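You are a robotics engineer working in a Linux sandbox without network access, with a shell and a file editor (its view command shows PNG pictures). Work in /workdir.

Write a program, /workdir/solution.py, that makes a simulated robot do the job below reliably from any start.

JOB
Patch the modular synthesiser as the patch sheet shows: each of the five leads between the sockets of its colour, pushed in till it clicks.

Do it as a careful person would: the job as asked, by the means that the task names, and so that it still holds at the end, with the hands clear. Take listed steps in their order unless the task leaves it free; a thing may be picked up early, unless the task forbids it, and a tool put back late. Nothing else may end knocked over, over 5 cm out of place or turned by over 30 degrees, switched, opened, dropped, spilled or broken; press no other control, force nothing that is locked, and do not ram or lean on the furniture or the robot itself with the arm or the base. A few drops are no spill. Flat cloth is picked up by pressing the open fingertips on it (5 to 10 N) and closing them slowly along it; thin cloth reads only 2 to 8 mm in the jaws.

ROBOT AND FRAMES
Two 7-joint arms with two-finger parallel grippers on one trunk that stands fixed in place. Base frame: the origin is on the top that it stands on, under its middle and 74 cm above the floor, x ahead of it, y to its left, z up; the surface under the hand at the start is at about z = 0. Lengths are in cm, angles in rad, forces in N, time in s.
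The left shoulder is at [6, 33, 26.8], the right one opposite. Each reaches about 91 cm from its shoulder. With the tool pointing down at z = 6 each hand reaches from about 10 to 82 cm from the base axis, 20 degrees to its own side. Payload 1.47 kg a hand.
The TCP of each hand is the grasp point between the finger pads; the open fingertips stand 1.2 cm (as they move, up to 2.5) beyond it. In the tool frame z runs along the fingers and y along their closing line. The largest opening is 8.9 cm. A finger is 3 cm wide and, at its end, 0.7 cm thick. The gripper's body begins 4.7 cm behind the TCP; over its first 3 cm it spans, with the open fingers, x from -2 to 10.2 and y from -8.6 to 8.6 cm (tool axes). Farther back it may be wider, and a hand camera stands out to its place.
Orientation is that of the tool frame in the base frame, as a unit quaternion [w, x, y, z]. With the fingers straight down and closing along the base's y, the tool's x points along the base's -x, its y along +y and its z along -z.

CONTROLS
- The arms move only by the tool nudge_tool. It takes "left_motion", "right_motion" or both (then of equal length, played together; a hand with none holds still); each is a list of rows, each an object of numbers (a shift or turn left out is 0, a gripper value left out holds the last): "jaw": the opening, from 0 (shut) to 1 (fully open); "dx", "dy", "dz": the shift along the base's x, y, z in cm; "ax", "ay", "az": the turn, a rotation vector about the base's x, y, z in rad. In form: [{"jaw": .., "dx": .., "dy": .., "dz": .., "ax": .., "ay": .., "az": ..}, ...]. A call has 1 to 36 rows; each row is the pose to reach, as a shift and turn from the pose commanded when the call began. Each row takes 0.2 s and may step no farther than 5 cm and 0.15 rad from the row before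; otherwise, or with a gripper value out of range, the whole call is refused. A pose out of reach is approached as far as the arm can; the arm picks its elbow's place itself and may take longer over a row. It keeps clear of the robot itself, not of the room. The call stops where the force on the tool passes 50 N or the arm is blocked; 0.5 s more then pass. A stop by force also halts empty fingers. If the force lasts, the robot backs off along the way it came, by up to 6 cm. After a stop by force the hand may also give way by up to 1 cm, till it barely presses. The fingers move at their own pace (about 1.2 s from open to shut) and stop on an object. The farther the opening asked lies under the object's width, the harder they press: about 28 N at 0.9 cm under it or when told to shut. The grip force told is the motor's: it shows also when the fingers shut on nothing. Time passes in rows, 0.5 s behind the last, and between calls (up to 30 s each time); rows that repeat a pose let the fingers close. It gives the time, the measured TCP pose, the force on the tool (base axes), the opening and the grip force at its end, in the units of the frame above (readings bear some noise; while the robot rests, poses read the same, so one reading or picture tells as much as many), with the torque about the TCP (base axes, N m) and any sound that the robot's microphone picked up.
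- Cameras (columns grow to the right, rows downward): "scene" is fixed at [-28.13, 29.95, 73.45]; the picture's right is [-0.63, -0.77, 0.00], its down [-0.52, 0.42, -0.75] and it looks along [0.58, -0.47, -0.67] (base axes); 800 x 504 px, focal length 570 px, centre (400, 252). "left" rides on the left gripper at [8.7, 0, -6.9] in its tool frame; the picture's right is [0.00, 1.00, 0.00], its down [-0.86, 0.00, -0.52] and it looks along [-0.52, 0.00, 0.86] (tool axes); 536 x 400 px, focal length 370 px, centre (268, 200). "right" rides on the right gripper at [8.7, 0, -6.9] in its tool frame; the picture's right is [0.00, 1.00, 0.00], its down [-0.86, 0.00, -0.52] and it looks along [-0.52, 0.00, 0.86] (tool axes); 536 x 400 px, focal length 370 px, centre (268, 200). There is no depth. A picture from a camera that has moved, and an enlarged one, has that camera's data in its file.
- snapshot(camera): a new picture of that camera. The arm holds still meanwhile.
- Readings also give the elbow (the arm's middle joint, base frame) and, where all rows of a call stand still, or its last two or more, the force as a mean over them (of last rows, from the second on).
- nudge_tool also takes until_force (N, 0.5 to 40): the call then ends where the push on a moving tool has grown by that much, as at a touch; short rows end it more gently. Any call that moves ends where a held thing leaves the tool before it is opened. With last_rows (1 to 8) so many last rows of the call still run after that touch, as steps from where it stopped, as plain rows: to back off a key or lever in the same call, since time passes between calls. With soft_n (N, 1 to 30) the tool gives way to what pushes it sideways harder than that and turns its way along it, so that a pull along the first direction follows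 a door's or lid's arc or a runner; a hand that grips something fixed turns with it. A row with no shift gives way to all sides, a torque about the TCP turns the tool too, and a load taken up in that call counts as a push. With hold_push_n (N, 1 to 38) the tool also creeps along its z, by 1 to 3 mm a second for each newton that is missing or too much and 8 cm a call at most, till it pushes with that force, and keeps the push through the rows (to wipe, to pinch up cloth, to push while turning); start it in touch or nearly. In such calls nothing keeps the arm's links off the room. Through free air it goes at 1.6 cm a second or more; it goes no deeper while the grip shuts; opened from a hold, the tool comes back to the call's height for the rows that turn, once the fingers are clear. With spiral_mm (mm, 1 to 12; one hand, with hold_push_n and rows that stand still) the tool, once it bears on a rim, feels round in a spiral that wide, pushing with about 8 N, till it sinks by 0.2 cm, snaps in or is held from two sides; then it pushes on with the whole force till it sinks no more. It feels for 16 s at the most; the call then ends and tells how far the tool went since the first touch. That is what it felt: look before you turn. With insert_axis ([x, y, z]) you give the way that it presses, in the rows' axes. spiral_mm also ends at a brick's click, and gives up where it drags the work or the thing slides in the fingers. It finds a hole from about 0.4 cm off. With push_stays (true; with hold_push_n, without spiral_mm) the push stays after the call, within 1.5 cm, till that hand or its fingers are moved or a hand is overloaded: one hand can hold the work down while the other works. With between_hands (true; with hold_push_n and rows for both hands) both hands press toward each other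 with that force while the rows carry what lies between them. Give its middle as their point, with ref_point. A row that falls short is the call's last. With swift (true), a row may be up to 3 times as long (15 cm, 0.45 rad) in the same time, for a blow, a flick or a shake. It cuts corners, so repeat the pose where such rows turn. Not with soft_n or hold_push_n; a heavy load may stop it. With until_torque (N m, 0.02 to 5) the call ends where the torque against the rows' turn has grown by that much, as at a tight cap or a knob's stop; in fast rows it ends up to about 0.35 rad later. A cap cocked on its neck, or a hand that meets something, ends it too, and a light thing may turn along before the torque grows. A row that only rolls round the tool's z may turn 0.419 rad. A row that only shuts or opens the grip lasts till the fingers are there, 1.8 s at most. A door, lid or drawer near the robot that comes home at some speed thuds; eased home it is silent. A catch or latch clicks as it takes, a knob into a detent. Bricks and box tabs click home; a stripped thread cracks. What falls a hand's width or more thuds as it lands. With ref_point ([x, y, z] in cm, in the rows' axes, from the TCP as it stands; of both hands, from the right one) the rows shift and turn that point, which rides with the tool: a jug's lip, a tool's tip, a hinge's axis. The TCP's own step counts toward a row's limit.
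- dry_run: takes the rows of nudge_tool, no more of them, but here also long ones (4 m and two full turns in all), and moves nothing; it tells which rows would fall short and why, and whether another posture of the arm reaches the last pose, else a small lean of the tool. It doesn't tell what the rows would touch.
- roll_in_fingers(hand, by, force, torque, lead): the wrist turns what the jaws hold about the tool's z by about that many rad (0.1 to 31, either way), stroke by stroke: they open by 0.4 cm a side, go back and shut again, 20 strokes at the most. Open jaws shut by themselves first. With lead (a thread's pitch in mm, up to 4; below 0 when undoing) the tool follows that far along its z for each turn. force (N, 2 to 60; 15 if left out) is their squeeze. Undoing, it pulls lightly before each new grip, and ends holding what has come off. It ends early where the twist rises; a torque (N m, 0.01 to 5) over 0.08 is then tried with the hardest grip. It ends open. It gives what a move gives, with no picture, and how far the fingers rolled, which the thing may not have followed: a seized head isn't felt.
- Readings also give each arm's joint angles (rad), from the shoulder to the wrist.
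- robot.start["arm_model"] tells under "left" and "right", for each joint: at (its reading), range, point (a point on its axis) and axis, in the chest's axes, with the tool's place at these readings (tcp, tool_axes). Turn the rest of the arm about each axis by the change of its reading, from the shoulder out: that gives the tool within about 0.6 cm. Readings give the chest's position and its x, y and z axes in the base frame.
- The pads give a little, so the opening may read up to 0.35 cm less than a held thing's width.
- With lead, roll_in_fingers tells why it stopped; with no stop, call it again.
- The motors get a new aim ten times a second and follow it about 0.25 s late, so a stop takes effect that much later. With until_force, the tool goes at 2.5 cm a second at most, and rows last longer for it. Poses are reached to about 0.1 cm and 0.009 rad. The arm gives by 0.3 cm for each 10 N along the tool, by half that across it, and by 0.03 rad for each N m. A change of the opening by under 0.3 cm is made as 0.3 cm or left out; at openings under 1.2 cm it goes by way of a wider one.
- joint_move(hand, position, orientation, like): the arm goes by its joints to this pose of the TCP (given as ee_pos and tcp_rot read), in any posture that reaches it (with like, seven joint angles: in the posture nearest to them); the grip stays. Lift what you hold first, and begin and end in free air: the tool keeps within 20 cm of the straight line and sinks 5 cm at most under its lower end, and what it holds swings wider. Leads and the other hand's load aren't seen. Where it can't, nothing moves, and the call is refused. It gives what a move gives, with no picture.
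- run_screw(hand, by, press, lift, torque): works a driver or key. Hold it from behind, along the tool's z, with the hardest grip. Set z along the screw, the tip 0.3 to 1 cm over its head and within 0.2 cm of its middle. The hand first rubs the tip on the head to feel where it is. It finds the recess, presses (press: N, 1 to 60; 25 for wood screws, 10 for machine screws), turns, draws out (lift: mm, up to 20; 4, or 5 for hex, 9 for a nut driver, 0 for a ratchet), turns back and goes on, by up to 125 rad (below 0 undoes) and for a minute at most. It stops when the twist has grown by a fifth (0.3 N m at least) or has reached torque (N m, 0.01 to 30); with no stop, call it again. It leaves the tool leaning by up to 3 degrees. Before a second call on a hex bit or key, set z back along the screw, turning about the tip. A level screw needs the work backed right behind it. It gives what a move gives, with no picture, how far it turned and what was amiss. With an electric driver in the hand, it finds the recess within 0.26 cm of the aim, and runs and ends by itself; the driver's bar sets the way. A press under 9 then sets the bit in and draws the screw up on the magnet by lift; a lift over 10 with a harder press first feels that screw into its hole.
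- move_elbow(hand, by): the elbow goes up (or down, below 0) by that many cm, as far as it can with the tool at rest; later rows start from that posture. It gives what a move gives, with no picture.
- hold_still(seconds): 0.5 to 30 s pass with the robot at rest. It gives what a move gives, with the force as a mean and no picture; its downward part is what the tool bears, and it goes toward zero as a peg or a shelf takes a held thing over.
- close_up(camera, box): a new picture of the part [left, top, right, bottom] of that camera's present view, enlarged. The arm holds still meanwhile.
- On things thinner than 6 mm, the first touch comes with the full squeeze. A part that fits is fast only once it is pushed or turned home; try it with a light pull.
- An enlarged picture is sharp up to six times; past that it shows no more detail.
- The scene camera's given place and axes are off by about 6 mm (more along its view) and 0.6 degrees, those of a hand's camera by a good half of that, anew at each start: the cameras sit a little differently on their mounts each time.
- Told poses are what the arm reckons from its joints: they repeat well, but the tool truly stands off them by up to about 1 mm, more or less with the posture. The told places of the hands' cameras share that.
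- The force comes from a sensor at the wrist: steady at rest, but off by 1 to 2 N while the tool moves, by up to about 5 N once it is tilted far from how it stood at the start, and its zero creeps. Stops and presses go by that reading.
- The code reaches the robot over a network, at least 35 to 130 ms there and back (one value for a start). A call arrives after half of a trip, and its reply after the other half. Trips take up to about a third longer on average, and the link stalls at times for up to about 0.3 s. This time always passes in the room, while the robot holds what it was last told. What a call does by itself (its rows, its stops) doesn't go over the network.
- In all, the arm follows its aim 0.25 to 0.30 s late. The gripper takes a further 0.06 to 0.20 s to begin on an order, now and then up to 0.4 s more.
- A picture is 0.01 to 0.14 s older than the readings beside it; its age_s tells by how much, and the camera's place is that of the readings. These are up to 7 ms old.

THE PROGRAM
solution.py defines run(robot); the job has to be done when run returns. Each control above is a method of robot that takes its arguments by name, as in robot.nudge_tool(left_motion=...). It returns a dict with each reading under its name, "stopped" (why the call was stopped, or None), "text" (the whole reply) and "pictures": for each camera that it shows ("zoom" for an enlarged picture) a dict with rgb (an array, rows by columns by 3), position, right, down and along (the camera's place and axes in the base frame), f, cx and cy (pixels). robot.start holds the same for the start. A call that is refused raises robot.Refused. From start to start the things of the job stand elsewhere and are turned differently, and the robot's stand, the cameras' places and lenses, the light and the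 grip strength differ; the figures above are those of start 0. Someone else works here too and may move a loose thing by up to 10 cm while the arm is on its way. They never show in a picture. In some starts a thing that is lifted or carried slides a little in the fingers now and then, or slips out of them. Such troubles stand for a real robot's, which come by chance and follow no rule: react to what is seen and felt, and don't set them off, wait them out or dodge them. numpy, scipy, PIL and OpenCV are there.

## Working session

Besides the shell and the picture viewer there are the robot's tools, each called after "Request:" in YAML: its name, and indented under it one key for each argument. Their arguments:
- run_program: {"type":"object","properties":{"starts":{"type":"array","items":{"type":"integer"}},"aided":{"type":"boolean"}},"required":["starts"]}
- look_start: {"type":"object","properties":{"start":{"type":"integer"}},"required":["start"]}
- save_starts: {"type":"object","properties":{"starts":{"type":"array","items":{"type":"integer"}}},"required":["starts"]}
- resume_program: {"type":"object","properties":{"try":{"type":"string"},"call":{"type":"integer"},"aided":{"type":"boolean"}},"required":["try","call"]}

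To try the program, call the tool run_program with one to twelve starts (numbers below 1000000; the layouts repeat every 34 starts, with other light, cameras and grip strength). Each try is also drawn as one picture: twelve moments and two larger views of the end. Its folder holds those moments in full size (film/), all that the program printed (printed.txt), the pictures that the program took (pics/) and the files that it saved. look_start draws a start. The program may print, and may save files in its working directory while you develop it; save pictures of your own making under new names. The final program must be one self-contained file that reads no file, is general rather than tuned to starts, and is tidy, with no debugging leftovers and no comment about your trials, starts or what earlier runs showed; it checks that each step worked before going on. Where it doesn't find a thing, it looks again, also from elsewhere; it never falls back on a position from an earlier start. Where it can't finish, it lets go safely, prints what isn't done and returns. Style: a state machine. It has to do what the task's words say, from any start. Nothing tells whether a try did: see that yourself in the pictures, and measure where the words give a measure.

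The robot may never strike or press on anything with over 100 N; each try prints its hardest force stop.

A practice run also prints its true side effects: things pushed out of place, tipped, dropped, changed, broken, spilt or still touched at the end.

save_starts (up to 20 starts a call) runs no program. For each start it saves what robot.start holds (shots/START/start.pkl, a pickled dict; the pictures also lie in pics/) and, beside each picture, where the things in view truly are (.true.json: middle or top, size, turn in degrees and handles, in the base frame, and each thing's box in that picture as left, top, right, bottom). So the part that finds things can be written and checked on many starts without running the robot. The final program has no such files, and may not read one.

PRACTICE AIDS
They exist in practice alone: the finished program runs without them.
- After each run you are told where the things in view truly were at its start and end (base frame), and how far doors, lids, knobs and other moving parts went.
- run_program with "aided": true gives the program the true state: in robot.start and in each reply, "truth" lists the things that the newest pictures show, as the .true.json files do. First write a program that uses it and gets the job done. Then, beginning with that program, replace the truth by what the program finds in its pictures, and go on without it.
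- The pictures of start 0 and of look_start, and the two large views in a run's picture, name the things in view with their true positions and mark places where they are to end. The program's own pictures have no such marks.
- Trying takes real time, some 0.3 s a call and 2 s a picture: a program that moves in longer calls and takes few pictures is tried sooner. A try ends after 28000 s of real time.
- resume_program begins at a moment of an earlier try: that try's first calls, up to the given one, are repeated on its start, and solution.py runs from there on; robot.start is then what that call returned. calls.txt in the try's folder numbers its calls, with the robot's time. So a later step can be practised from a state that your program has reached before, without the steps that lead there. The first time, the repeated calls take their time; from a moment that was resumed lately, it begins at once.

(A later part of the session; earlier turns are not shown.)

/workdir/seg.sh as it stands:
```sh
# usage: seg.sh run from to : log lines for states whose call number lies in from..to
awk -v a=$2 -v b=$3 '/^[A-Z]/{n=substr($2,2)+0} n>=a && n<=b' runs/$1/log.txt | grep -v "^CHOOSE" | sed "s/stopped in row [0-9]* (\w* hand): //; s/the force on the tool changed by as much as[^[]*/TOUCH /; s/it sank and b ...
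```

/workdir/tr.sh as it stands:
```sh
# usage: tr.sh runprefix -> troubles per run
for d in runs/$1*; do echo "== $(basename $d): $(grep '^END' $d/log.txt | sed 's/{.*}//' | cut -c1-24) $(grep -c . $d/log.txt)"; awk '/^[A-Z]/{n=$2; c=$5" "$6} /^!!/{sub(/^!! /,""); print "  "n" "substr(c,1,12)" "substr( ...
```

```bash
cd /workdir && for d in runs/035*; do echo $(basename $d) $(grep '^END' $d/log.txt | sed 's/{.*}//' | cut -c1-30); done; sed -n 1,30p dev.py | cut -c1-200; sed -n '/^def run/,$p' dev.py | cut -c1-220; cat mk.sh
```

```text
035_start100 END 6 1508.7 2685.17781138420
035_start70
035_start72 END 8 1423.5 2501.51249170303
035_start76 END 10 1106.5 2404.8415062427
035_start79 END 10 1177.8 2427.3005397319
035_start80 END 8 1451.4 2786.49085664749
035_start84 END 10 1201.3 2541.0147514343
035_start87 END 10 1183.2 2494.2562677860
035_start92 END 10 1106.3 2308.3151218891
035_start93 END 10 1155.1 2441.8580117225
035_start95 END 10 934.3 2077.98954534530
035_start99 END 0 333.1 665.4370448589325

# ---- development wrapper
import pickle,time,traceback,os,re
np.set_printoptions(precision=2,suppress=True,linewidth=170)
import sys,types
_m=sys.modules['solmod']=types.ModuleType('solmod')
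for _k,_v in list(globals().items()):
    if isinstance(_v,type) and _v.__module__==Job.__module__ and _k!='Job' or _k=='Job': setattr(_m,_k,_v)
for _k,_v in list(vars(_m).items()):
    if isinstance(_v,type): _v.__module__='solmod'
RESUME=None
SCENES=True
STOP_AFTER=None
LIMIT=2400
MAXTROUBLE=5
_D=dict(n=0,t=0,truth=[],job=None,pic=0)
_print=print
def say(*a): _print(*a,file=_D['log'],flush=True)
def print(*a): say('!!',*a)
_call=Arms.call
def call(s,control,**k):
    _D['n']+=1
    if time.time()-_D['t0']>LIMIT or _D['n']>900: raise SystemError('watchdog')
    try: r=_call(s,control,**k)
    except Trouble as e: say('   #%d'%_D['n'],e,{a:np.round(b,2).tolist() for a,b in k.items() if a=='like'},{h:s.q[h].round(2).tolist() for h in HANDS}); raise
    _D['t']=r.get('time',_D['t'])
    if r.get('pictures') and 'truth' in r: _D['truth']=r['truth']
    heard=re.findall(r'heard: .*',r['text'])
    if r.get('stopped') or heard or 'hold_push_n' in k:
        h=[h for h in HANDS if h+'_motion' in k]
def run(robot):
    _D['log']=open('log.txt','w'); t0=_D['t0']=time.time()
    try:
        if RESUME:
            j,_D['n']=pickle.load(open(RESUME,'rb')); j.arms.robot=robot; j.arms._read(robot.start)
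        else: j=Job(robot)
        _D['job']=j; steps=0; tr0=j.troubles
        while j.state is not State.DONE and steps!=STOP_AFTER and j.troubles-tr0<=MAXTROUBLE:
            j.arms.robot=None; pickle.dump((j,_D['n']),open('job%03d.pk'%_D['n'],'wb')); j.arms.robot=robot
            was=j.state; say('%s #%d t=%.0f real=%.0f'%(was.name,_D['n'],_D['t'],time.time()-t0),j.colour,j.holder,j.target[1:3] if was in(State.PICK,State.CLEAR) else '')
            j.step(); steps+=1
            if was in(State.SURVEY,State.SEARCH) and j.room.synth: say('  ',j.room.synth.origin,j.room.synth.yaw,j.piles,{c:[(p.front[:2].round().tolist(),*p.neighbours) for p in l] for c,l in j.lying.items()})
            if SCENES and was not in(State.CHOOSE,State.SURVEY): j.arms.call('snapshot',camera='scene')
        say('END',len(j.seated),j.seated,_D['t'],time.time()-t0); _print('END',len(j.seated),'troubles',j.troubles)
    except Exception: say(traceback.format_exc()[-900:]); _print('EXC')
# usage: mk.sh [python line ...]  -> dev build
cat src/[a-z]_*.py dev.py > solution.py
for l in "$@"; do echo "$l" >> solution.py; done
python -c "import ast;ast.parse(open('solution.py').read())"
```

```bash
cd /workdir && bash mk.sh "LIMIT=2900" "MAXTROUBLE=6" && tail -3 solution.py
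```

```text
    except Exception: say(traceback.format_exc()[-900:]); _print('EXC')
LIMIT=2900
MAXTROUBLE=6
```

Request:
run_program:
  starts: [104,134,114,102,103,105,107,109,112,115,119,127]

```text
start 104: the program ran to its end; ended at 1324 s after 708 calls; force stops 0; side effects: none; picture: runs/038_start104/film.png
truly, at the start (base frame, cm): red mini lead middle [18.2, -12.5, 0.3]; red mini plug middle [8.9, -10.7, 0.6], turned -88.0 degrees; red mini plug middle [9.0, -14.9, 0.6], turned -89.0 degrees; yellow mini lead middle [26.3, 30.7, 0.3]; yellow mini plug middle [16.7, 30.1, 0.6], turned -68.0 degrees; yellow mini plug middle [18.3, 26.2, 0.6], turned -68.0 degrees; green mini plug middle [25.0, -26.0, 0.6], turned -74.0 degrees; blue mini lead middle [32.8, 36.9, 0.3]; blue mini plug middle [23.3, 36.9, 0.6], turned -77.0 degrees; blue mini plug middle [24.2, 32.8, 0.6], turned -77.0 degrees; white mini lead middle [23.9, 43.7, 0.3]; white mini plug middle [14.4, 43.7, 0.6], turned -77.0 degrees; white mini plug middle [15.4, 39.6, 0.6], turned -77.0 degrees; patch sheet middle [39.3, -0.5, 14.7], turned -90.0 degrees; envelope knob middle [26.8, -0.7, 5.5], turned to 70.0 degrees (shut 0.0, open 300.0); oscillator knob middle [26.5, 4.3, 5.5], turned to 150.0 degrees (shut 0.0, open 300.0)
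truly, at the end (base frame, cm): red mini lead middle [20.2, 17.9, 9.7]; red mini plug middle [22.0, 13.5, 5.7], turned 51.0 degrees; red mini plug middle [21.7, 18.5, 5.8], turned 145.0 degrees; yellow mini lead middle [28.9, 56.0, 0.5]; yellow mini plug middle [30.3, 47.7, 0.6], turned 37.0 degrees; green mini lead middle [23.1, 4.9, 10.4]; green mini plug middle [17.4, 8.2, 5.7], turned 180.0 degrees; green mini plug middle [23.0, -1.5, 5.7], turned 49.0 degrees; blue mini lead middle [21.1, 11.3, 12.7]; blue mini plug middle [16.8, 18.2, 5.7], turned 136.0 degrees; blue mini plug middle [22.6, 3.5, 5.7], turned 83.0 degrees; white mini lead middle [19.8, 0.2, 13.0]; white mini plug middle [18.1, -1.8, 5.7], turned 48.0 degrees; white mini plug middle [17.7, 3.2, 5.7], turned -101.0 degrees; clock knob middle [25.7, 18.7, 5.5], turned to 110.0 degrees (shut 0.0, open 300.0); brown diffuser block middle [18.8, -58.4, 5.0], turned -91.0 degrees
truly, parts that move: envelope knob turns from 0 (shut) to 300 (open) degrees: 70 at the start, 70 to 70 on the way, 70 at the end; oscillator knob turns from 0 (shut) to 300 (open) degrees: 150 at the start, 150 to 150 on the way, 150 at the end; noise knob turns from 0 (shut) to 300 (open) degrees: 0 at the start, 0 to 0 on the way, 0 at the end; filter knob turns from 0 (shut) to 300 (open) degrees: 220 at the start, 220 to 220 on the way, 220 at the end; sequencer knob turns from 0 (shut) to 300 (open) degrees: 190 at the start, 190 to 190 on the way, 190 at the end; clock knob turns from 0 (shut) to 300 (open) degrees: 110 at the start, 110 to 110 on the way, 110 at the end
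EXC

start 134: the program ran to its end; ended at 499 s after 302 calls; force stops 0; side effects: mini white b is still touched; picture: runs/038_start134/film.png
truly, at the start (base frame, cm): red mini lead middle [27.5, -29.5, 0.3]; red mini plug middle [18.0, -30.0, 0.6], turned -74.0 degrees; red mini plug middle [19.2, -34.1, 0.6], turned -74.0 degrees; yellow mini lead middle [18.1, 4.2, 0.3]; yellow mini plug middle [10.8, 10.2, 0.6], turned -117.0 degrees; yellow mini plug middle [8.9, 6.5, 0.6], turned -117.0 degrees; green mini lead middle [33.0, -37.9, 0.3]; green mini plug middle [23.9, -40.4, 0.6], turned -61.0 degrees; green mini plug middle [25.9, -44.1, 0.6], turned -61.0 degrees; blue mini lead middle [17.5, 22.0, 0.3]; blue mini plug middle [8.1, 20.7, 0.6], turned -69.0 degrees; blue mini plug middle [9.7, 16.8, 0.6], turned -69.0 degrees; white mini lead middle [35.2, 32.7, 0.3]; white mini plug middle [25.8, 34.3, 0.6], turned -87.0 degrees; white mini plug middle [26.1, 30.1, 0.6], turned -87.0 degrees; patch sheet middle [43.4, -11.0, 14.7], turned -90.0 degrees
truly, at the end (base frame, cm): red mini lead middle [27.5, -29.5, 0.3]; red mini plug middle [18.0, -30.0, 0.6], turned -74.0 degrees; red mini plug middle [19.2, -34.1, 0.6], turned -74.0 degrees; yellow mini lead middle [18.1, 4.2, 0.3]; yellow mini plug middle [10.8, 10.2, 0.6], turned -117.0 degrees; yellow mini plug middle [8.9, 6.5, 0.6], turned -117.0 degrees; green mini lead middle [33.0, -37.9, 0.3]; green mini plug middle [23.9, -40.4, 0.6], turned -61.0 degrees; green mini plug middle [25.9, -44.1, 0.6], turned -61.0 degrees; blue mini lead middle [17.5, 22.0, 0.3]; blue mini plug middle [8.1, 20.7, 0.6], turned -69.0 degrees; blue mini plug middle [9.7, 16.8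, 0.6], turned -69.0 degrees; white mini lead middle [23.9, -14.7, 38.7]; white mini plug middle [22.4, -13.8, 22.6], turned -140.0 degrees; white mini plug middle [23.1, -22.8, 49.9], turned 0.0 degrees; patch sheet middle [43.4, -11.0, 14.7], turned -90.0 degrees
truly, parts that move: noise knob turns from 0 (shut) to 300 (open) degrees: 0 at the start, 0 to 0 on the way, 0 at the end; envelope knob turns from 0 (shut) to 300 (open) degrees: 70 at the start, 70 to 70 on the way, 70 at the end; oscillator knob turns from 0 (shut) to 300 (open) degrees: 150 at the start, 150 to 150 on the way, 150 at the end; sequencer knob turns from 0 (shut) to 300 (open) degrees: 190 at the start, 190 to 190 on the way, 190 at the end; clock knob turns from 0 (shut) to 300 (open) degrees: 110 at the start, 110 to 110 on the way, 110 at the end; filter knob turns from 0 (shut) to 300 (open) degrees: 220 at the start, 220 to 220 on the way, 220 at the end
END 0 troubles 7

start 114: the program ran to its end; ended at 1238 s after 636 calls; force stops 0; side effects: mini blue a is still touched; mini blue lead is still touched; picture: runs/038_start114/film.png
truly, at the start (base frame, cm): red mini lead middle [18.4, -4.4, 0.3]; red mini plug middle [9.3, -6.8, 0.6], turned -63.0 degrees; red mini plug middle [11.2, -10.5, 0.6], turned -63.0 degrees; yellow mini lead middle [41.2, 33.8, 0.3]; yellow mini plug middle [32.2, 36.5, 0.6], turned -94.0 degrees; yellow mini plug middle [31.8, 32.6, 0.6], turned -96.0 degrees; green mini lead middle [21.3, -23.4, 0.3]; green mini plug middle [12.0, -21.8, 0.6], turned -87.0 degrees; green mini plug middle [12.2, -26.0, 0.6], turned -87.0 degrees; blue mini lead middle [29.4, 37.5, 0.3]; blue mini plug middle [20.4, 36.3, 0.6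], turned -130.0 degrees; white mini lead middle [22.4, 57.9, 0.3]; white mini plug middle [13.3, 55.1, 0.6], turned -60.0 degrees; white mini plug middle [15.4, 51.4, 0.6], turned -60.0 degrees; patch sheet middle [43.4, 9.0, 14.7], turned -90.0 degrees; filter knob middle [27.8, 2.7, 5.5], turned to 220.0 degrees (shut 0.0, open 300.0)
truly, at the end (base frame, cm): red mini lead middle [26.4, 23.2, 14.7]; red mini plug middle [27.4, 20.5, 5.7], turned 70.0 degrees; red mini plug middle [28.1, 25.4, 5.7], turned 171.0 degrees; yellow mini lead middle [23.6, 18.2, 14.8]; yellow mini plug middle [26.6, 15.6, 5.7], turned 80.0 degrees; yellow mini plug middle [22.5, 21.3, 5.7], turned 161.0 degrees; green mini lead middle [22.6, 11.2, 14.6]; green mini plug middle [25.0, 5.7, 5.7], turned 42.0 degrees; green mini plug middle [21.7, 16.4, 5.7], turned 151.0 degrees; blue mini lead middle [21.6, 24.2, 18.8]; blue mini plug middle [23.2, 17.1, 24.3], turned 20.0 degrees; blue mini plug middle [23.3, 26.2, 5.7], turned -158.0 degrees; white mini lead middle [21.0, 8.6, 14.9]; white mini plug middle [20.9, 11.4, 5.7], turned -129.0 degrees; white mini plug middle [20.1, 6.5, 5.7], turned 4.0 degrees; oscillator knob middle [30.5, 14.9, 5.5], turned to 150.0 degrees (shut 0.0, open 300.0)
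truly, parts that move: filter knob turns from 0 (shut) to 300 (open) degrees: 220 at the start, 220 to 220 on the way, 220 at the end; noise knob turns from 0 (shut) to 300 (open) degrees: 0 at the start, 0 to 0 on the way, 0 at the end; clock knob turns from 0 (shut) to 300 (open) degrees: 110 at the start, 110 to 110 on the way, 110 at the end; envelope knob turns from 0 (shut) to 300 (open) degrees: 70 at the start, 70 to 70 on the way, 70 at the end; oscillator knob turns from 0 (shut) to 300 (open) degrees: 150 at the start, 150 to 150 on the way, 150 at the end; sequencer knob turns from 0 (shut) to 300 (open) degrees: 190 at the start, 190 to 190 on the way, 190 at the end
EXC

start 102: the program ran to its end; ended at 1059 s after 617 calls; force stops 0; side effects: none; picture: runs/038_start102/film.png
truly, at the start (base frame, cm): red mini lead middle [40.2, -46.9, 0.3]; red mini plug middle [31.2, -43.9, 0.6], turned -96.0 degrees; red mini plug middle [30.8, -48.1, 0.6], turned -96.0 degrees; yellow mini lead middle [24.3, 4.6, 0.6]; yellow mini plug middle [15.0, 3.6, 0.7], turned -68.0 degrees; yellow mini plug middle [16.2, -0.7, 0.6], turned -67.0 degrees; green mini lead middle [22.5, -45.3, 0.3]; green mini plug middle [13.0, -45.6, 0.6], turned -101.0 degrees; blue mini lead middle [18.4, 6.8, 0.4]; blue mini plug middle [9.6, 9.8, 0.6], turned -99.0 degrees; blue mini plug middle [8.9, 5.7, 0.6], turned -99.0 degrees; white mini lead middle [27.2, 4.2, 0.3]; white mini plug middle [22.1, 12.1, 0.6], turned -129.0 degrees; white mini plug middle [18.2, 8.3, 0.6], turned -128.0 degrees; patch sheet middle [44.1, -20.1, 14.7], turned -89.0 degrees; teal diffuser block middle [16.3, -83.4, 3.8], turned -93.0 degrees
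truly, at the end (base frame, cm): red mini lead middle [21.6, -10.6, 14.9]; red mini plug middle [22.9, -13.0, 5.7], turned 88.0 degrees; red mini plug middle [22.1, -8.1, 5.8], turned -171.0 degrees; yellow mini lead middle [21.2, -14.5, 10.3]; yellow mini plug middle [18.1, -13.9, 5.7], turned -141.0 degrees; yellow mini plug middle [23.8, -18.0, 5.7], turned 96.0 degrees; green mini lead middle [26.1, -21.2, 9.1]; green mini plug middle [18.9, -18.8, 5.7], turned -74.0 degrees; green mini plug middle [25.4, -27.8, 5.7], turned 26.0 degrees; blue mini lead middle [19.3, -17.0, 12.9]; blue mini plug middle [24.6, -22.9, 5.7], turned 91.0 degrees; blue mini plug middle [17.3, -8.9, 5.7], turned -161.0 degrees; white mini lead middle [19.1, -27.4, 14.6]; white mini plug middle [19.8, -23.7, 5.7], turned -167.0 degrees; white mini plug middle [20.6, -28.7, 5.7], turned 63.0 degrees; noise knob middle [30.2, -32.1, 5.5], turned to 0.0 degrees (shut 0.0, open 300.0)
truly, parts that move: clock knob turns from 0 (shut) to 300 (open) degrees: 110 at the start, 110 to 110 on the way, 110 at the end; noise knob turns from 0 (shut) to 300 (open) degrees: 0 at the start, 0 to 0 on the way, 0 at the end; filter knob turns from 0 (shut) to 300 (open) degrees: 220 at the start, 220 to 220 on the way, 220 at the end; sequencer knob turns from 0 (shut) to 300 (open) degrees: 190 at the start, 190 to 190 on the way, 190 at the end; oscillator knob turns from 0 (shut) to 300 (open) degrees: 150 at the start, 150 to 150 on the way, 150 at the end; envelope knob turns from 0 (shut) to 300 (open) degrees: 70 at the start, 70 to 70 on the way, 70 at the end
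END 10 troubles 1

start 103: the program ran to its end; ended at 1008 s after 597 calls; force stops 0; side effects: none; picture: runs/038_start103/film.png
truly, at the start (base frame, cm): red mini lead middle [28.4, -29.1, 0.3]; red mini plug middle [18.9, -29.3, 0.6], turned -76.0 degrees; red mini plug middle [19.9, -33.4, 0.6], turned -76.0 degrees; yellow mini lead middle [32.8, 12.3, 0.3]; yellow mini plug middle [23.7, 15.1, 0.6], turned -94.0 degrees; yellow mini plug middle [23.4, 10.9, 0.6], turned -94.0 degrees; green mini lead middle [43.0, -49.0, 0.3]; green mini plug middle [34.3, -45.4, 0.6], turned -99.0 degrees; green mini plug middle [33.6, -49.6, 0.6], turned -99.0 degrees; white mini lead middle [40.7, 30.4, 0.3]; white mini plug middle [33.6, 36.7, 0.6], turned -119.0 degrees; white mini plug middle [31.6, 33.0, 0.6], turned -119.0 degrees; patch sheet middle [43.8, -13.7, 14.7], turned -89.0 degrees; filter knob middle [30.6, -15.9, 5.5], turned to 220.0 degrees (shut 0.0, open 300.0); noise knob middle [30.6, -20.9, 5.5], turned to 0.0 degrees (shut 0.0, open 300.0); envelope knob middle [30.6, -10.9, 5.5], turned to 70.0 degrees (shut 0.0, open 300.0)
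truly, at the end (base frame, cm): red mini lead middle [25.0, 2.0, 13.0]; red mini plug middle [26.6, 4.1, 5.7], turned -145.0 degrees; red mini plug middle [26.6, -0.9, 5.7], turned 76.0 degrees; yellow mini lead middle [23.3, -3.9, 14.9]; yellow mini plug middle [26.6, -5.9, 5.8], turned 89.0 degrees; yellow mini plug middle [21.7, -0.9, 5.7], turned -160.0 degrees; green mini lead middle [22.2, -11.3, 14.3]; green mini plug middle [26.6, -15.9, 5.7], turned 53.0 degrees; green mini plug middle [21.7, -5.9, 5.7], turned -169.0 degrees; blue mini lead middle [25.2, -2.7, 13.6]; blue mini plug middle [21.7, 4.1, 5.7], turned -161.0 degrees; blue mini plug middle [26.6, -10.9, 5.7], turned 80.0 degrees; white mini lead middle [20.9, -14.0, 14.8]; white mini plug middle [21.7, -15.9, 5.7], turned 79.0 degrees; white mini plug middle [21.7, -10.9, 5.7], turned -161.0 degrees; teal diffuser block middle [16.3, -73.4, 3.8], turned -93.0 degrees
truly, parts that move: filter knob turns from 0 (shut) to 300 (open) degrees: 220 at the start, 220 to 220 on the way, 220 at the end; noise knob turns from 0 (shut) to 300 (open) degrees: 0 at the start, 0 to 0 on the way, 0 at the end; envelope knob turns from 0 (shut) to 300 (open) degrees: 70 at the start, 70 to 70 on the way, 70 at the end; oscillator knob turns from 0 (shut) to 300 (open) degrees: 150 at the start, 150 to 150 on the way, 150 at the end; sequencer knob turns from 0 (shut) to 300 (open) degrees: 190 at the start, 190 to 190 on the way, 190 at the end; clock knob turns from 0 (shut) to 300 (open) degrees: 110 at the start, 110 to 110 on the way, 110 at the end
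END 10 troubles 0

start 105: the program ran to its end; ended at 1227 s after 628 calls; force stops 0; side effects: mini blue a is still touched; mini blue b is still touched; mini blue lead is still touched; picture: runs/038_start105/film.png
truly, at the start (base frame, cm): red mini lead middle [17.6, -14.4, 0.3]; red mini plug middle [8.2, -16.0, 0.6], turned -67.0 degrees; red mini plug middle [9.9, -19.9, 0.6], turned -67.0 degrees; yellow mini lead middle [32.3, 30.6, 0.3]; yellow mini plug middle [23.1, 28.4, 0.6], turned -64.0 degrees; yellow mini plug middle [24.9, 24.6, 0.6], turned -64.0 degrees; green mini lead middle [27.1, -36.1, 0.3]; blue mini lead middle [34.2, 39.9, 0.3]; blue mini plug middle [25.1, 42.6, 0.6], turned -94.0 degrees; blue mini plug middle [24.8, 38.4, 0.6], turned -94.0 degrees; white mini lead middle [12.8, 51.9, 0.3]; white mini plug middle [3.7, 49.4, 0.6], turned -62.0 degrees; white mini plug middle [5.7, 45.7, 0.6], turned -62.0 degrees; patch sheet middle [39.2, 2.2, 14.7], turned -89.0 degrees; oscillator knob middle [24.7, 6.5, 5.5], turned to 150.0 degrees (shut 0.0, open 300.0); envelope knob middle [24.3, 1.5, 5.5], turned to 70.0 degrees (shut 0.0, open 300.0)
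truly, at the end (base frame, cm): red mini lead middle [23.8, 12.1, 12.5]; red mini plug middle [21.5, 16.8, 5.7], turned -179.0 degrees; red mini plug middle [21.1, 11.8, 5.7], turned 86.0 degrees; yellow mini lead middle [17.3, 9.0, 12.3]; yellow mini plug middle [16.2, 12.3, 5.7], turned -147.0 degrees; yellow mini plug middle [20.6, 6.8, 5.7], turned 23.0 degrees; green mini lead middle [19.9, 3.5, 10.1]; green mini plug middle [15.7, 7.3, 5.7], turned -173.0 degrees; green mini plug middle [19.8, -3.1, 5.7], turned 38.0 degrees; blue mini lead middle [17.3, 15.8, 22.3]; blue mini plug middle [15.3, 17.3, 7.1], turned 153.0 degrees; blue mini plug middle [16.6, 8.3, 31.3], turned 4.0 degrees; white mini lead middle [34.6, 40.0, 0.5]; white mini plug middle [25.7, 48.1, 0.6], turned -114.0 degrees; clock knob middle [25.5, 16.5, 5.5], turned to 110.0 degrees (shut 0.0, open 300.0); sequencer knob middle [25.0, 11.5, 5.5], turned to 190.0 degrees (shut 0.0, open 300.0)
truly, parts that move: oscillator knob turns from 0 (shut) to 300 (open) degrees: 150 at the start, 150 to 150 on the way, 150 at the end; envelope knob turns from 0 (shut) to 300 (open) degrees: 70 at the start, 70 to 70 on the way, 70 at the end; noise knob turns from 0 (shut) to 300 (open) degrees: 0 at the start, 0 to 0 on the way, 0 at the end; filter knob turns from 0 (shut) to 300 (open) degrees: 220 at the start, 220 to 220 on the way, 220 at the end; clock knob turns from 0 (shut) to 300 (open) degrees: 110 at the start, 110 to 110 on the way, 110 at the end; sequencer knob turns from 0 (shut) to 300 (open) degrees: 190 at the start, 190 to 190 on the way, 190 at the end
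EXC

start 107: the program ran to its end; ended at 952 s after 543 calls; force stops 0; side effects: mini white a is still touched; mini white lead is still touched; picture: runs/038_start107/film.png
truly, at the start (base frame, cm): red mini lead middle [30.1, -22.8, 0.3]; red mini plug middle [20.7, -23.7, 0.6], turned -72.0 degrees; red mini plug middle [22.0, -27.7, 0.6], turned -72.0 degrees; yellow mini lead middle [36.2, 23.4, 0.3]; yellow mini plug middle [26.7, 23.4, 0.6], turned -77.0 degrees; yellow mini plug middle [27.6, 19.3, 0.6], turned -77.0 degrees; green mini lead middle [21.2, -29.3, 0.5]; green mini plug middle [13.9, -22.9, 0.6], turned -100.0 degrees; green mini plug middle [13.2, -27.1, 0.6], turned -100.0 degrees; blue mini lead middle [38.4, 38.0, 0.3]; blue mini plug middle [30.4, 32.9, 0.6], turned -70.0 degrees; white mini lead middle [27.8, 36.3, 0.3]; white mini plug middle [18.8, 33.2, 0.6], turned -58.0 degrees; white mini plug middle [21.1, 29.6, 0.6], turned -58.0 degrees; patch sheet middle [44.0, -3.7, 14.7], turned -91.0 degrees; envelope knob middle [28.0, -5.7, 5.5], turned to 70.0 degrees (shut 0.0, open 300.0)
truly, at the end (base frame, cm): red mini lead middle [33.7, -42.7, 0.3]; red mini plug middle [26.3, -32.6, 0.6], turned -133.0 degrees; red mini plug middle [25.7, -51.6, 0.6], turned -59.0 degrees; yellow mini lead middle [22.1, 1.9, 14.8]; yellow mini plug middle [24.6, -0.3, 5.7], turned 39.0 degrees; yellow mini plug middle [20.3, 5.2, 5.7], turned -121.0 degrees; green mini lead middle [24.6, -47.4, 0.4]; green mini plug middle [32.6, -40.9, 0.6], turned 161.0 degrees; green mini plug middle [22.7, -38.3, 0.6], turned -165.0 degrees; blue mini lead middle [21.0, 2.1, 13.7]; blue mini plug middle [24.0, -5.2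, 5.7], turned 23.0 degrees; blue mini plug middle [20.9, 10.2, 5.7], turned -131.0 degrees; white mini lead middle [24.2, -6.6, 35.8]; white mini plug middle [23.0, -12.8, 39.0], turned 165.0 degrees; white mini plug middle [25.7, -6.1, 20.5], turned 158.0 degrees; filter knob middle [27.4, -10.7, 5.5], turned to 220.0 degrees (shut 0.0, open 300.0)
truly, parts that move: envelope knob turns from 0 (shut) to 300 (open) degrees: 70 at the start, 70 to 70 on the way, 70 at the end; noise knob turns from 0 (shut) to 300 (open) degrees: 0 at the start, 0 to 0 on the way, 0 at the end; filter knob turns from 0 (shut) to 300 (open) degrees: 220 at the start, 220 to 220 on the way, 220 at the end; oscillator knob turns from 0 (shut) to 300 (open) degrees: 150 at the start, 150 to 150 on the way, 150 at the end; sequencer knob turns from 0 (shut) to 300 (open) degrees: 190 at the start, 190 to 190 on the way, 190 at the end; clock knob turns from 0 (shut) to 300 (open) degrees: 110 at the start, 110 to 110 on the way, 110 at the end
END 4 troubles 7

start 109: the program ran to its end; ended at 786 s after 479 calls; force stops 0; side effects: mini blue b is still touched; picture: runs/038_start109/film.png
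truly, at the start (base frame, cm): red mini lead middle [38.6, -48.8, 0.3]; red mini plug middle [30.8, -43.3, 0.6], turned -112.0 degrees; red mini plug middle [29.2, -47.2, 0.6], turned -112.0 degrees; yellow mini lead middle [43.1, 4.6, 0.3]; yellow mini plug middle [34.2, 7.8, 0.6], turned -97.0 degrees; yellow mini plug middle [33.6, 3.6, 0.6], turned -97.0 degrees; green mini lead middle [16.5, -48.7, 0.3]; green mini plug middle [7.5, -51.8, 0.6], turned -59.0 degrees; green mini plug middle [9.7, -55.4, 0.6], turned -59.0 degrees; blue mini lead middle [26.9, 12.3, 0.3]; blue mini plug middle [18.0, 15.5, 0.6], turned -97.0 degrees; blue mini plug middle [17.5, 11.4, 0.6], turned -97.0 degrees; white mini lead middle [17.9, 17.0, 0.3]; white mini plug middle [10.8, 20.9, 0.6], turned -127.0 degrees; white mini plug middle [8.2, 17.5, 0.6], turned -127.0 degrees; teal diffuser block middle [16.3, -83.4, 3.8], turned -93.0 degrees
truly, at the end (base frame, cm): red mini lead middle [24.7, -12.1, 14.8]; red mini plug middle [25.7, -14.7, 5.7], turned 79.0 degrees; red mini plug middle [25.7, -9.7, 5.7], turned -168.0 degrees; yellow mini lead middle [23.8, -15.1, 10.9]; yellow mini plug middle [20.8, -14.8, 5.8], turned -142.0 degrees; yellow mini plug middle [25.8, -19.7, 5.7], turned 67.0 degrees; green mini lead middle [25.2, -24.8, 13.4]; green mini plug middle [20.9, -19.8, 5.7], turned -148.0 degrees; green mini plug middle [26.0, -29.7, 5.7], turned 26.0 degrees; blue mini lead middle [25.2, -9.4, 19.4]; blue mini plug middle [20.8, -9.8, 5.8], turned -137.0 degrees; blue mini plug middle [29.7, -18.4, 24.3], turned 31.0 degrees; white mini lead middle [17.9, 17.0, 0.3]; white mini plug middle [10.8, 20.9, 0.6], turned -127.0 degrees; white mini plug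 middle [8.2, 17.5, 0.6], turned -127.0 degrees; sequencer knob middle [29.7, -14.6, 5.5], turned to 190.0 degrees (shut 0.0, open 300.0)
truly, parts that move: clock knob turns from 0 (shut) to 300 (open) degrees: 110 at the start, 110 to 110 on the way, 110 at the end; noise knob turns from 0 (shut) to 300 (open) degrees: 0 at the start, 0 to 0 on the way, 0 at the end; oscillator knob turns from 0 (shut) to 300 (open) degrees: 150 at the start, 150 to 150 on the way, 150 at the end; envelope knob turns from 0 (shut) to 300 (open) degrees: 70 at the start, 70 to 70 on the way, 70 at the end; filter knob turns from 0 (shut) to 300 (open) degrees: 220 at the start, 220 to 220 on the way, 220 at the end; sequencer knob turns from 0 (shut) to 300 (open) degrees: 190 at the start, 190 to 190 on the way, 190 at the end
END 7 troubles 7

start 112: the program ran to its end; ended at 1020 s after 618 calls; force stops 0; side effects: none; picture: runs/038_start112/film.png
truly, at the start (base frame, cm): red mini lead middle [27.4, -34.6, 0.3]; red mini plug middle [18.7, -30.7, 0.6], turned -102.0 degrees; red mini plug middle [17.9, -34.8, 0.6], turned -102.0 degrees; yellow mini lead middle [43.7, 10.5, 0.3]; yellow mini plug middle [37.0, 13.6, 0.6], turned -129.0 degrees; yellow mini plug middle [34.3, 10.4, 0.6], turned -129.0 degrees; green mini lead middle [22.8, -46.5, 0.3]; green mini plug middle [13.3, -46.1, 0.6], turned -105.0 degrees; blue mini lead middle [23.1, 22.0, 0.3]; blue mini plug middle [13.9, 19.7, 0.6], turned -63.0 degrees; blue mini plug middle [15.8, 16.0, 0.6], turned -63.0 degrees; white mini lead middle [39.1, 26.8, 0.3]; white mini plug middle [31.0, 31.8, 0.6], turned -109.0 degrees; white mini plug middle [29.6, 27.8, 0.6], turned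 -109.0 degrees; patch sheet middle [44.3, -12.2, 14.7], turned -91.0 degrees; clock knob middle [30.5, 1.3, 5.5], turned to 110.0 degrees (shut 0.0, open 300.0)
truly, at the end (base frame, cm): red mini lead middle [26.2, -0.3, 14.9]; red mini plug middle [26.5, 1.5, 5.7], turned -145.0 degrees; red mini plug middle [26.3, -3.5, 5.8], turned 72.0 degrees; yellow mini lead middle [24.5, -3.5, 9.5]; yellow mini plug middle [21.4, -3.2, 5.7], turned -132.0 degrees; yellow mini plug middle [26.0, -8.5, 5.7], turned 72.0 degrees; green mini lead middle [21.7, -13.7, 14.3]; green mini plug middle [25.4, -18.5, 5.7], turned 68.0 degrees; green mini plug middle [21.1, -8.2, 5.7], turned -171.0 degrees; blue mini lead middle [24.8, -5.4, 13.8]; blue mini plug middle [21.6, 1.8, 5.7], turned -144.0 degrees; blue mini plug middle [25.7, -13.5, 5.7], turned 76.0 degrees; white mini lead middle [21.7, -17.3, 11.6]; white mini plug middle [20.8, -13.2, 5.7], turned -121.0 degrees; white mini plug middle [20.5, -18.2, 5.7], turned 59.0 degrees; noise knob middle [29.2, -23.7, 5.5], turned to 0.0 degrees (shut 0.0, open 300.0)
truly, parts that move: clock knob turns from 0 (shut) to 300 (open) degrees: 110 at the start, 110 to 110 on the way, 110 at the end; noise knob turns from 0 (shut) to 300 (open) degrees: 0 at the start, 0 to 0 on the way, 0 at the end; filter knob turns from 0 (shut) to 300 (open) degrees: 220 at the start, 220 to 220 on the way, 220 at the end; oscillator knob turns from 0 (shut) to 300 (open) degrees: 150 at the start, 150 to 150 on the way, 150 at the end; envelope knob turns from 0 (shut) to 300 (open) degrees: 70 at the start, 70 to 70 on the way, 70 at the end; sequencer knob turns from 0 (shut) to 300 (open) degrees: 190 at the start, 190 to 190 on the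 way, 190 at the end
END 10 troubles 1

start 115: the program ran to its end; ended at 1373 s after 584 calls; force stops 0; side effects: none; picture: runs/038_start115/film.png
truly, at the start (base frame, cm): red mini lead middle [30.0, -25.5, 0.3]; yellow mini lead middle [28.9, 19.8, 0.3]; yellow mini plug middle [19.6, 21.7, 0.6], turned -88.0 degrees; yellow mini plug middle [19.7, 17.5, 0.6], turned -88.0 degrees; green mini lead middle [24.0, -40.7, 0.3]; green mini plug middle [14.6, -39.6, 0.6], turned -83.0 degrees; green mini plug middle [15.1, -43.8, 0.6], turned -83.0 degrees; blue mini lead middle [12.5, 22.1, 0.3]; blue mini plug middle [3.1, 20.9, 0.6], turned -70.0 degrees; blue mini plug middle [4.5, 17.0, 0.6], turned -70.0 degrees; white mini lead middle [29.5, 36.7, 0.3]; white mini plug middle [20.0, 36.9, 0.6], turned -79.0 degrees; white mini plug middle [20.8, 32.8, 0.6], turned -79.0 degrees; patch sheet middle [38.9, -3.8, 14.7], turned -90.0 degrees; filter knob middle [23.7, -11.9, 5.5], turned to 220.0 degrees (shut 0.0, open 300.0); envelope knob middle [24.3, -6.9, 5.5], turned to 70.0 degrees (shut 0.0, open 300.0)
truly, at the end (base frame, cm): red mini lead middle [18.6, -42.3, 0.3]; red mini plug middle [15.1, -52.8, 0.6], turned 33.0 degrees; red mini plug middle [30.6, -42.5, 0.6], turned 104.0 degrees; yellow mini lead middle [18.1, 1.8, 10.9]; yellow mini plug middle [16.5, 4.0, 5.7], turned -176.0 degrees; yellow mini plug middle [20.8, -1.5, 5.7], turned 116.0 degrees; green mini lead middle [17.0, -5.8, 14.4]; green mini plug middle [16.0, -1.0, 5.8], turned -146.0 degrees; green mini plug middle [19.8, -11.5, 5.7], turned 103.0 degrees; blue mini lead middle [30.4, 34.6, 0.3]; blue mini plug middle [31.2, 23.1,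 0.6], turned 19.0 degrees; white mini lead middle [14.7, -9.1, 14.8]; white mini plug middle [14.9, -10.9, 5.7], turned 83.0 degrees; white mini plug middle [15.4, -5.9, 5.7], turned -165.0 degrees; clock knob middle [25.9, 8.0, 5.5], turned to 110.0 degrees (shut 0.0, open 300.0); sequencer knob middle [25.4, 3.1, 5.5], turned to 190.0 degrees (shut 0.0, open 300.0)
truly, parts that move: filter knob turns from 0 (shut) to 300 (open) degrees: 220 at the start, 220 to 220 on the way, 220 at the end; envelope knob turns from 0 (shut) to 300 (open) degrees: 70 at the start, 70 to 70 on the way, 70 at the end; oscillator knob turns from 0 (shut) to 300 (open) degrees: 150 at the start, 150 to 150 on the way, 150 at the end; noise knob turns from 0 (shut) to 300 (open) degrees: 0 at the start, 0 to 0 on the way, 0 at the end; clock knob turns from 0 (shut) to 300 (open) degrees: 110 at the start, 110 to 110 on the way, 110 at the end; sequencer knob turns from 0 (shut) to 300 (open) degrees: 190 at the start, 190 to 190 on the way, 190 at the end
EXC

start 119: the program ran to its end; ended at 1152 s after 668 calls; force stops 0; side effects: none; picture: runs/038_start119/film.png
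truly, at the start (base frame, cm): red mini lead middle [39.7, -40.5, 0.3]; red mini plug middle [32.1, -34.7, 0.6], turned -115.0 degrees; red mini plug middle [30.4, -38.5, 0.6], turned -115.0 degrees; yellow mini lead middle [19.3, 1.9, 0.3]; yellow mini plug middle [12.7, 8.7, 0.6], turned -123.0 degrees; yellow mini plug middle [10.4, 5.2, 0.7], turned -125.0 degrees; green mini lead middle [25.4, -44.1, 0.3]; blue mini lead middle [19.6, 15.6, 0.3]; blue mini plug middle [13.2, 22.6, 0.6], turned -125.0 degrees; blue mini plug middle [10.8, 19.2, 0.6], turned -125.0 degrees; white mini lead middle [32.7, 33.6, 0.3]; white mini plug middle [23.4, 31.9, 0.6], turned -67.0 degrees; white mini plug middle [25.0, 28.0, 0.6], turned -67.0 degrees; patch sheet middle [43.5, -10.5, 14.7], turned -88.0 degrees; filter knob middle [28.1, -20.4, 5.5], turned to 220.0 degrees (shut 0.0, open 300.0); noise knob middle [28.4, -25.4, 5.5], turned to 0.0 degrees (shut 0.0, open 300.0)
truly, at the end (base frame, cm): red mini lead middle [17.0, -5.5, 12.2]; red mini plug middle [20.8, -4.5, 5.8], turned -138.0 degrees; red mini plug middle [21.4, -9.4, 5.8], turned 116.0 degrees; yellow mini lead middle [20.9, -11.0, 11.7]; yellow mini plug middle [16.5, -10.1, 5.7], turned -105.0 degrees; yellow mini plug middle [22.1, -14.4, 5.7], turned 64.0 degrees; green mini lead middle [19.4, -20.9, 14.4]; green mini plug middle [23.4, -24.3, 5.7], turned 85.0 degrees; green mini plug middle [17.2, -15.0, 5.7], turned -126.0 degrees; blue mini lead middle [20.9, -11.1, 13.2]; blue mini plug middle [15.9, -5.1, 5.7], turned -109.0 degrees; blue mini plug middle [22.7, -19.3, 5.7], turned 77.0 degrees; white mini lead middle [19.4, -22.2, 14.7]; white mini plug middle [17.9, -20.0, 5.7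], turned -142.0 degrees; white mini plug middle [18.6, -24.9, 5.7], turned 75.0 degrees; noise knob middle [28.1, -28.7, 5.5], turned to 0.0 degrees (shut 0.0, open 300.0)
truly, parts that move: filter knob turns from 0 (shut) to 300 (open) degrees: 220 at the start, 220 to 220 on the way, 220 at the end; noise knob turns from 0 (shut) to 300 (open) degrees: 0 at the start, 0 to 0 on the way, 0 at the end; clock knob turns from 0 (shut) to 300 (open) degrees: 110 at the start, 110 to 110 on the way, 110 at the end; envelope knob turns from 0 (shut) to 300 (open) degrees: 70 at the start, 70 to 70 on the way, 70 at the end; sequencer knob turns from 0 (shut) to 300 (open) degrees: 190 at the start, 190 to 190 on the way, 190 at the end; oscillator knob turns from 0 (shut) to 300 (open) degrees: 150 at the start, 150 to 150 on the way, 150 at the end
END 10 troubles 1

start 127: the program ran to its end; ended at 1146 s after 668 calls; force stops 0; side effects: none; picture: runs/038_start127/film.png
truly, at the start (base frame, cm): red mini lead middle [30.2, -22.0, 0.3]; red mini plug middle [20.9, -24.0, 0.6], turned -65.0 degrees; red mini plug middle [22.7, -27.8, 0.6], turned -65.0 degrees; yellow mini lead middle [39.8, 23.6, 0.3]; yellow mini plug middle [30.4, 24.0, 0.6], turned -81.0 degrees; yellow mini plug middle [31.1, 19.8, 0.6], turned -78.0 degrees; green mini lead middle [16.3, -23.9, 0.3]; green mini plug middle [7.7, -20.4, 0.6], turned -71.0 degrees; green mini plug middle [9.0, -24.4, 0.6], turned -71.0 degrees; blue mini lead middle [33.0, 36.6, 0.3]; blue mini plug middle [24.1, 33.3, 0.6], turned -56.0 degrees; blue mini plug middle [26.5, 29.8, 0.6], turned -56.0 degrees; white mini lead middle [43.1, 44.7, 0.3]; white mini plug middle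 [33.7, 45.8, 0.6], turned -83.0 degrees; white mini plug middle [34.1, 41.7, 0.6], turned -85.0 degrees; patch sheet middle [43.6, -0.1, 14.7], turned -91.0 degrees
truly, at the end (base frame, cm): red mini lead middle [20.9, 14.4, 11.3]; red mini plug middle [21.3, 14.9, 5.7], turned 178.0 degrees; red mini plug middle [22.0, 9.9, 5.7], turned 85.0 degrees; yellow mini lead middle [18.8, 6.5, 14.7]; yellow mini plug middle [22.8, 5.0, 5.7], turned 100.0 degrees; yellow mini plug middle [17.2, 9.2, 5.7], turned 160.0 degrees; green mini lead middle [19.0, 1.0, 13.8]; green mini plug middle [24.2, -4.9, 5.7], turned 62.0 degrees; green mini plug middle [17.9, 4.3, 5.7], turned 139.0 degrees; blue mini lead middle [19.5, 7.2, 14.1]; blue mini plug middle [23.5, 0.1, 5.7], turned 89.0 degrees; blue mini plug middle [16.5, 14.2, 5.7], turned 119.0 degrees; white mini lead middle [18.6, -3.7, 14.9]; white mini plug middle [19.4, -5.6, 5.7], turned 61.0 degrees; white mini plug middle [18.6, -0.6, 5.7], turned -151.0 degrees; brown diffuser block middle [23.8, -63.4, 5.0], turned -91.0 degrees
truly, parts that move: noise knob turns from 0 (shut) to 300 (open) degrees: 0 at the start, 0 to 0 on the way, 0 at the end; oscillator knob turns from 0 (shut) to 300 (open) degrees: 150 at the start, 150 to 150 on the way, 150 at the end; envelope knob turns from 0 (shut) to 300 (open) degrees: 70 at the start, 70 to 70 on the way, 70 at the end; clock knob turns from 0 (shut) to 300 (open) degrees: 110 at the start, 110 to 110 on the way, 110 at the end; sequencer knob turns from 0 (shut) to 300 (open) degrees: 190 at the start, 190 to 190 on the way, 190 at the end; filter knob turns from 0 (shut) to 300 (open) degrees: 220 at the start, 220 to 220 on the way, 220 at the end
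END 10 troubles 2
```

```bash
cd /workdir && bash tr.sh 038 | cut -c1-150; for s in 104 114 105 115; do tail -4 runs/038_start$s/log.txt | cut -c1-160; done
```

```text
== 038_start102: END 10  1058.7 2504.3849 135
  #126 green left TAKE: the green plug has turned in the fingers
  #611 white left All five leads are patched.
== 038_start103: END 10  1008.0 2498.9387 131
  #589 blue right All five leads are patched.
== 038_start104:  182
  #256 yellow left PICK: the left hand does not hold the yellow plug
  #359 red right TAKE: the red plug has turned in the fingers
  #427 yellow left PICK: the left hand does not hold the yellow plug
  #527 white left TAKE: the white plug has turned in the fingers
== 038_start105:  151
  #320 red right CLEAR: the red lead is caught
  #401 red left CATCH: the red plug hangs awry
  #565 blue left CLEAR: the left hand does not hold the blue plug
== 038_start107: END 4  951.3 2082.237430 124
  #344 white right CATCH: the white plug does not hang still
  #375 white right CATCH: the white plug does not hang still
  #404 white right CATCH: the white plug does not hang in view
  #434 white right CATCH: the white plug does not hang in view
  #462 white right CATCH: the white plug does not hang in view
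  #492 white right CATCH: the white plug does not hang in view
  #521 white right CATCH: the white plug does not hang in view
== 038_start109: END 7  784.9 1872.227595 113
  #454 blue right INSERT_SECOND: there is no way to the socket
  #458 blue right INSERT_SECOND: there is no way to the socket
  #462 blue right INSERT_SECOND: there is no way to the socket
  #466 blue right INSERT_SECOND: there is no way to the socket
  #470 blue right INSERT_SECOND: there is no way to the socket
  #474 blue right INSERT_SECOND: there is no way to the socket
  #478 blue right INSERT_SECOND: there is no way to the socket
== 038_start112: END 10  1019.8 2481.5267 138
  #273 yellow right CATCH: the yellow plug hangs awry
  #610 blue right All five leads are patched.
== 038_start114:  152
  #277 yellow right PICK: there is no way to lift the lead
== 038_start115:  154
  #158 green right CLEAR: the right hand fell short
== 038_start119: END 10  1151.6 2774.6479 149
  #305 yellow right PICK: the right hand fell short
  #662 blue left All five leads are patched.
== 038_start127: END 10  1145.6 2702.1205 153
  #192 green right CATCH: the green plug hangs awry
  #281 green right TAKE: the green plug has turned in the fingers
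  #662 blue right All five leads are patched.
== 038_start134: END 0  498.4 914.7067654 58
  #104 white right CATCH: the white plug does not hang in view
  #134 white right CATCH: the white plug does not hang in view
  #164 white right CATCH: the white plug does not hang in view
  #195 white right CATCH: the left hand does not hold the white plug
  #221 white right CATCH: the white plug does not hang in view
  #252 white right CATCH: the white plug does not hang in view
  #281 white right CATCH: the white plug does not hang in view
    if time.time()-_D['t0']>LIMIT or _D['n']>900: raise SystemError('watchdog')
                                                  ^^^^^^^^^^^^^^^^^^^^^^^^^^^^^
SystemError: watchdog

    if time.time()-_D['t0']>LIMIT or _D['n']>900: raise SystemError('watchdog')
                                                  ^^^^^^^^^^^^^^^^^^^^^^^^^^^^^
SystemError: watchdog

    if time.time()-_D['t0']>LIMIT or _D['n']>900: raise SystemError('watchdog')
                                                  ^^^^^^^^^^^^^^^^^^^^^^^^^^^^^
SystemError: watchdog

    if time.time()-_D['t0']>LIMIT or _D['n']>900: raise SystemError('watchdog')
                                                  ^^^^^^^^^^^^^^^^^^^^^^^^^^^^^
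SystemError: watchdog
```

```bash
cd /workdir && bash seg.sh 038_start134 60 230 170 | head -40; echo; bash seg.sh 038_start107 320 440 170 | head -30; echo; bash seg.sh 038_start109 415 460 170; ls runs/038_start134 | grep catch | tr '\n' ' '; ls runs/038_start107 | grep catch_white | tr '\n' ' '
```

```text
SEARCH #65 t=128 None left 
   [25.59 -5.05  0.  ] -5.951136257586237 set() {'red': [([18.0, -34.0],), ([17.0, -30.0],)], 'yellow': [([8.0, 7.0],), ([10.0, 11.0],)], 'green': [([25.0, -45.0],), ([23
CLEAR #74 t=141 white left ['barrel', (0, -25)]
   #78 refine_lying 1.03 [25.13 29.98  0.6 ] [-1.   -0.06  0.  ] 
PICK #88 t=172 white right ['pin', (0, 0)]
   #97 refine_lying 1.00 [27.81 20.62  0.6 ] [-0.91 -0.42 -0.  ] 
CATCH #104 t=214 white right 
   plug_in_air none
   plug_in_air none
   plug_in_air none
!! CATCH: the white plug does not hang in view
RECOVER #126 t=248 white right 
CATCH #134 t=262 white right 
   plug_in_air none
   plug_in_air none
   plug_in_air none
!! CATCH: the white plug does not hang in view
RECOVER #155 t=290 white right 
CATCH #164 t=304 white right 
   plug_in_air none
   plug_in_air none
   plug_in_air none
!! CATCH: the white plug does not hang in view
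RECOVER #186 t=333 white right 
CATCH #195 t=348 white right 
   #206 plug_in_air 0.80 [ 20.71 -13.88  21.73] [-0.06 -0.05 -1.  ] 
   #208 plug_in_air 0.86 [ 20.72 -13.89  21.72] [-0.06 -0.05 -1.  ] 
!! CATCH: the left hand does not hold the white plug
RECOVER #212 t=369 white right 
CATCH #221 t=383 white right 
   plug_in_air none
   plug_in_air none
   plug_in_air none
!! CATCH: the white plug does not hang in view

PICK #329 t=608 white right ['pin', (0, 0)]
   #337 refine_lying 1.01 [25.14 20.71  0.55] [-0.81 -0.59 -0.04] 
CATCH #344 t=649 white right 
   plug_in_air none
   plug_in_air none
   #364 plug_in_air 0.46 [ 22.11 -22.57  26.39] [-0.03 -0.09 -1.  ] 
   plug_in_air none
!! CATCH: the white plug does not hang still
RECOVER #367 t=686 white right 
CATCH #375 t=700 white right 
   plug_in_air none
   plug_in_air none
   #394 plug_in_air 0.46 [ 21.06 -15.72  29.29] [ 0.14 -0.1  -0.99] 
   plug_in_air none
!! CATCH: the white plug does not hang still
RECOVER #397 t=731 white right 
CATCH #404 t=744 white right 
   plug_in_air none
   plug_in_air none
   plug_in_air none
!! CATCH: the white plug does not hang in view
RECOVER #426 t=775 white right 
CATCH #434 t=788 white right 
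   plug_in_air none
   plug_in_air none
   plug_in_air none
!! CATCH: the white plug does not hang in view

TAKE #439 t=743 blue right 
   #446 plug_in_air 0.96 [ 30.18 -19.09  23.76] [ 0.3  -0.82 -0.48] 
INSERT_SECOND #454 t=766 blue right 
!! INSERT_SECOND: there is no way to the socket
RECOVER #455 t=766 blue right 
INSERT_SECOND #458 t=769 blue right 
!! INSERT_SECOND: there is no way to the socket
RECOVER #459 t=769 blue right 
v113_catch_white.pkl v115_catch_white.pkl v118_catch_white.pkl v120_catch_white.pkl v123_catch_white.pkl v125_catch_white.pkl v142_catch_white.pkl v144_catch_white.pkl v147_catch_white.pkl v149_catch_white.pkl v152_catch_white.pkl v154_catch_white.pkl v173_catch_white.pkl v175_catch_white.pkl v178_catch_white.pkl v180_catch_white.pkl v183_catch_white.pkl v185_catch_white.pkl v204_catch_white.pkl v206_catch_white.pkl v208_catch_white.pkl v230_catch_white.pkl v232_catch_white.pkl v235_catch_white.pkl v237_catch_white.pkl v240_catch_white.pkl v242_catch_white.pkl v260_catch_white.pkl v262_catch_white.pkl v265_catch_white.pkl v267_catch_white.pkl v270_catch_white.pkl v272_catch_white.pkl v289_catch_white.pkl v291_catch_white.pkl v294_catch_white.pkl v296_catch_white.pkl v299_catch_white.pkl v301_catch_white.pkl v352_catch_white.pkl v354_catch_white.pkl v357_catch_white.pkl v359_catch_white.pkl v362_catch_white.pkl v364_catch_white.pkl v366_catch_white.pkl v382_catch_white.pkl v384_catch_white.pkl v387_catch_white.pkl v389_catch_white.pkl v392_catch_white.pkl v394_catch_white.pkl v396_catch_white.pkl v413_catch_white.pkl v415_catch_white.pkl v418_catch_white.pkl v420_catch_white.pkl v423_catch_white.pkl v425_catch_white.pkl v442_catch_white.pkl v444_catch_white.pkl v447_catch_white.pkl v449_catch_white.pkl v452_catch_white.pkl v454_catch_white.pkl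 v471_catch_white.pkl v473_catch_white.pkl v476_catch_white.pkl v478_catch_white.pkl v481_catch_white.pkl v483_catch_white.pkl v500_catch_white.pkl v502_catch_white.pkl v505_catch_white.pkl v507_catch_white.pkl v510_catch_white.pkl v512_catch_white.pkl v530_catch_white.pkl v532_catch_white.pkl v535_catch_white.pkl v537_catch_white.pkl v540_catch_white.pkl v542_catch_white.pkl 
```

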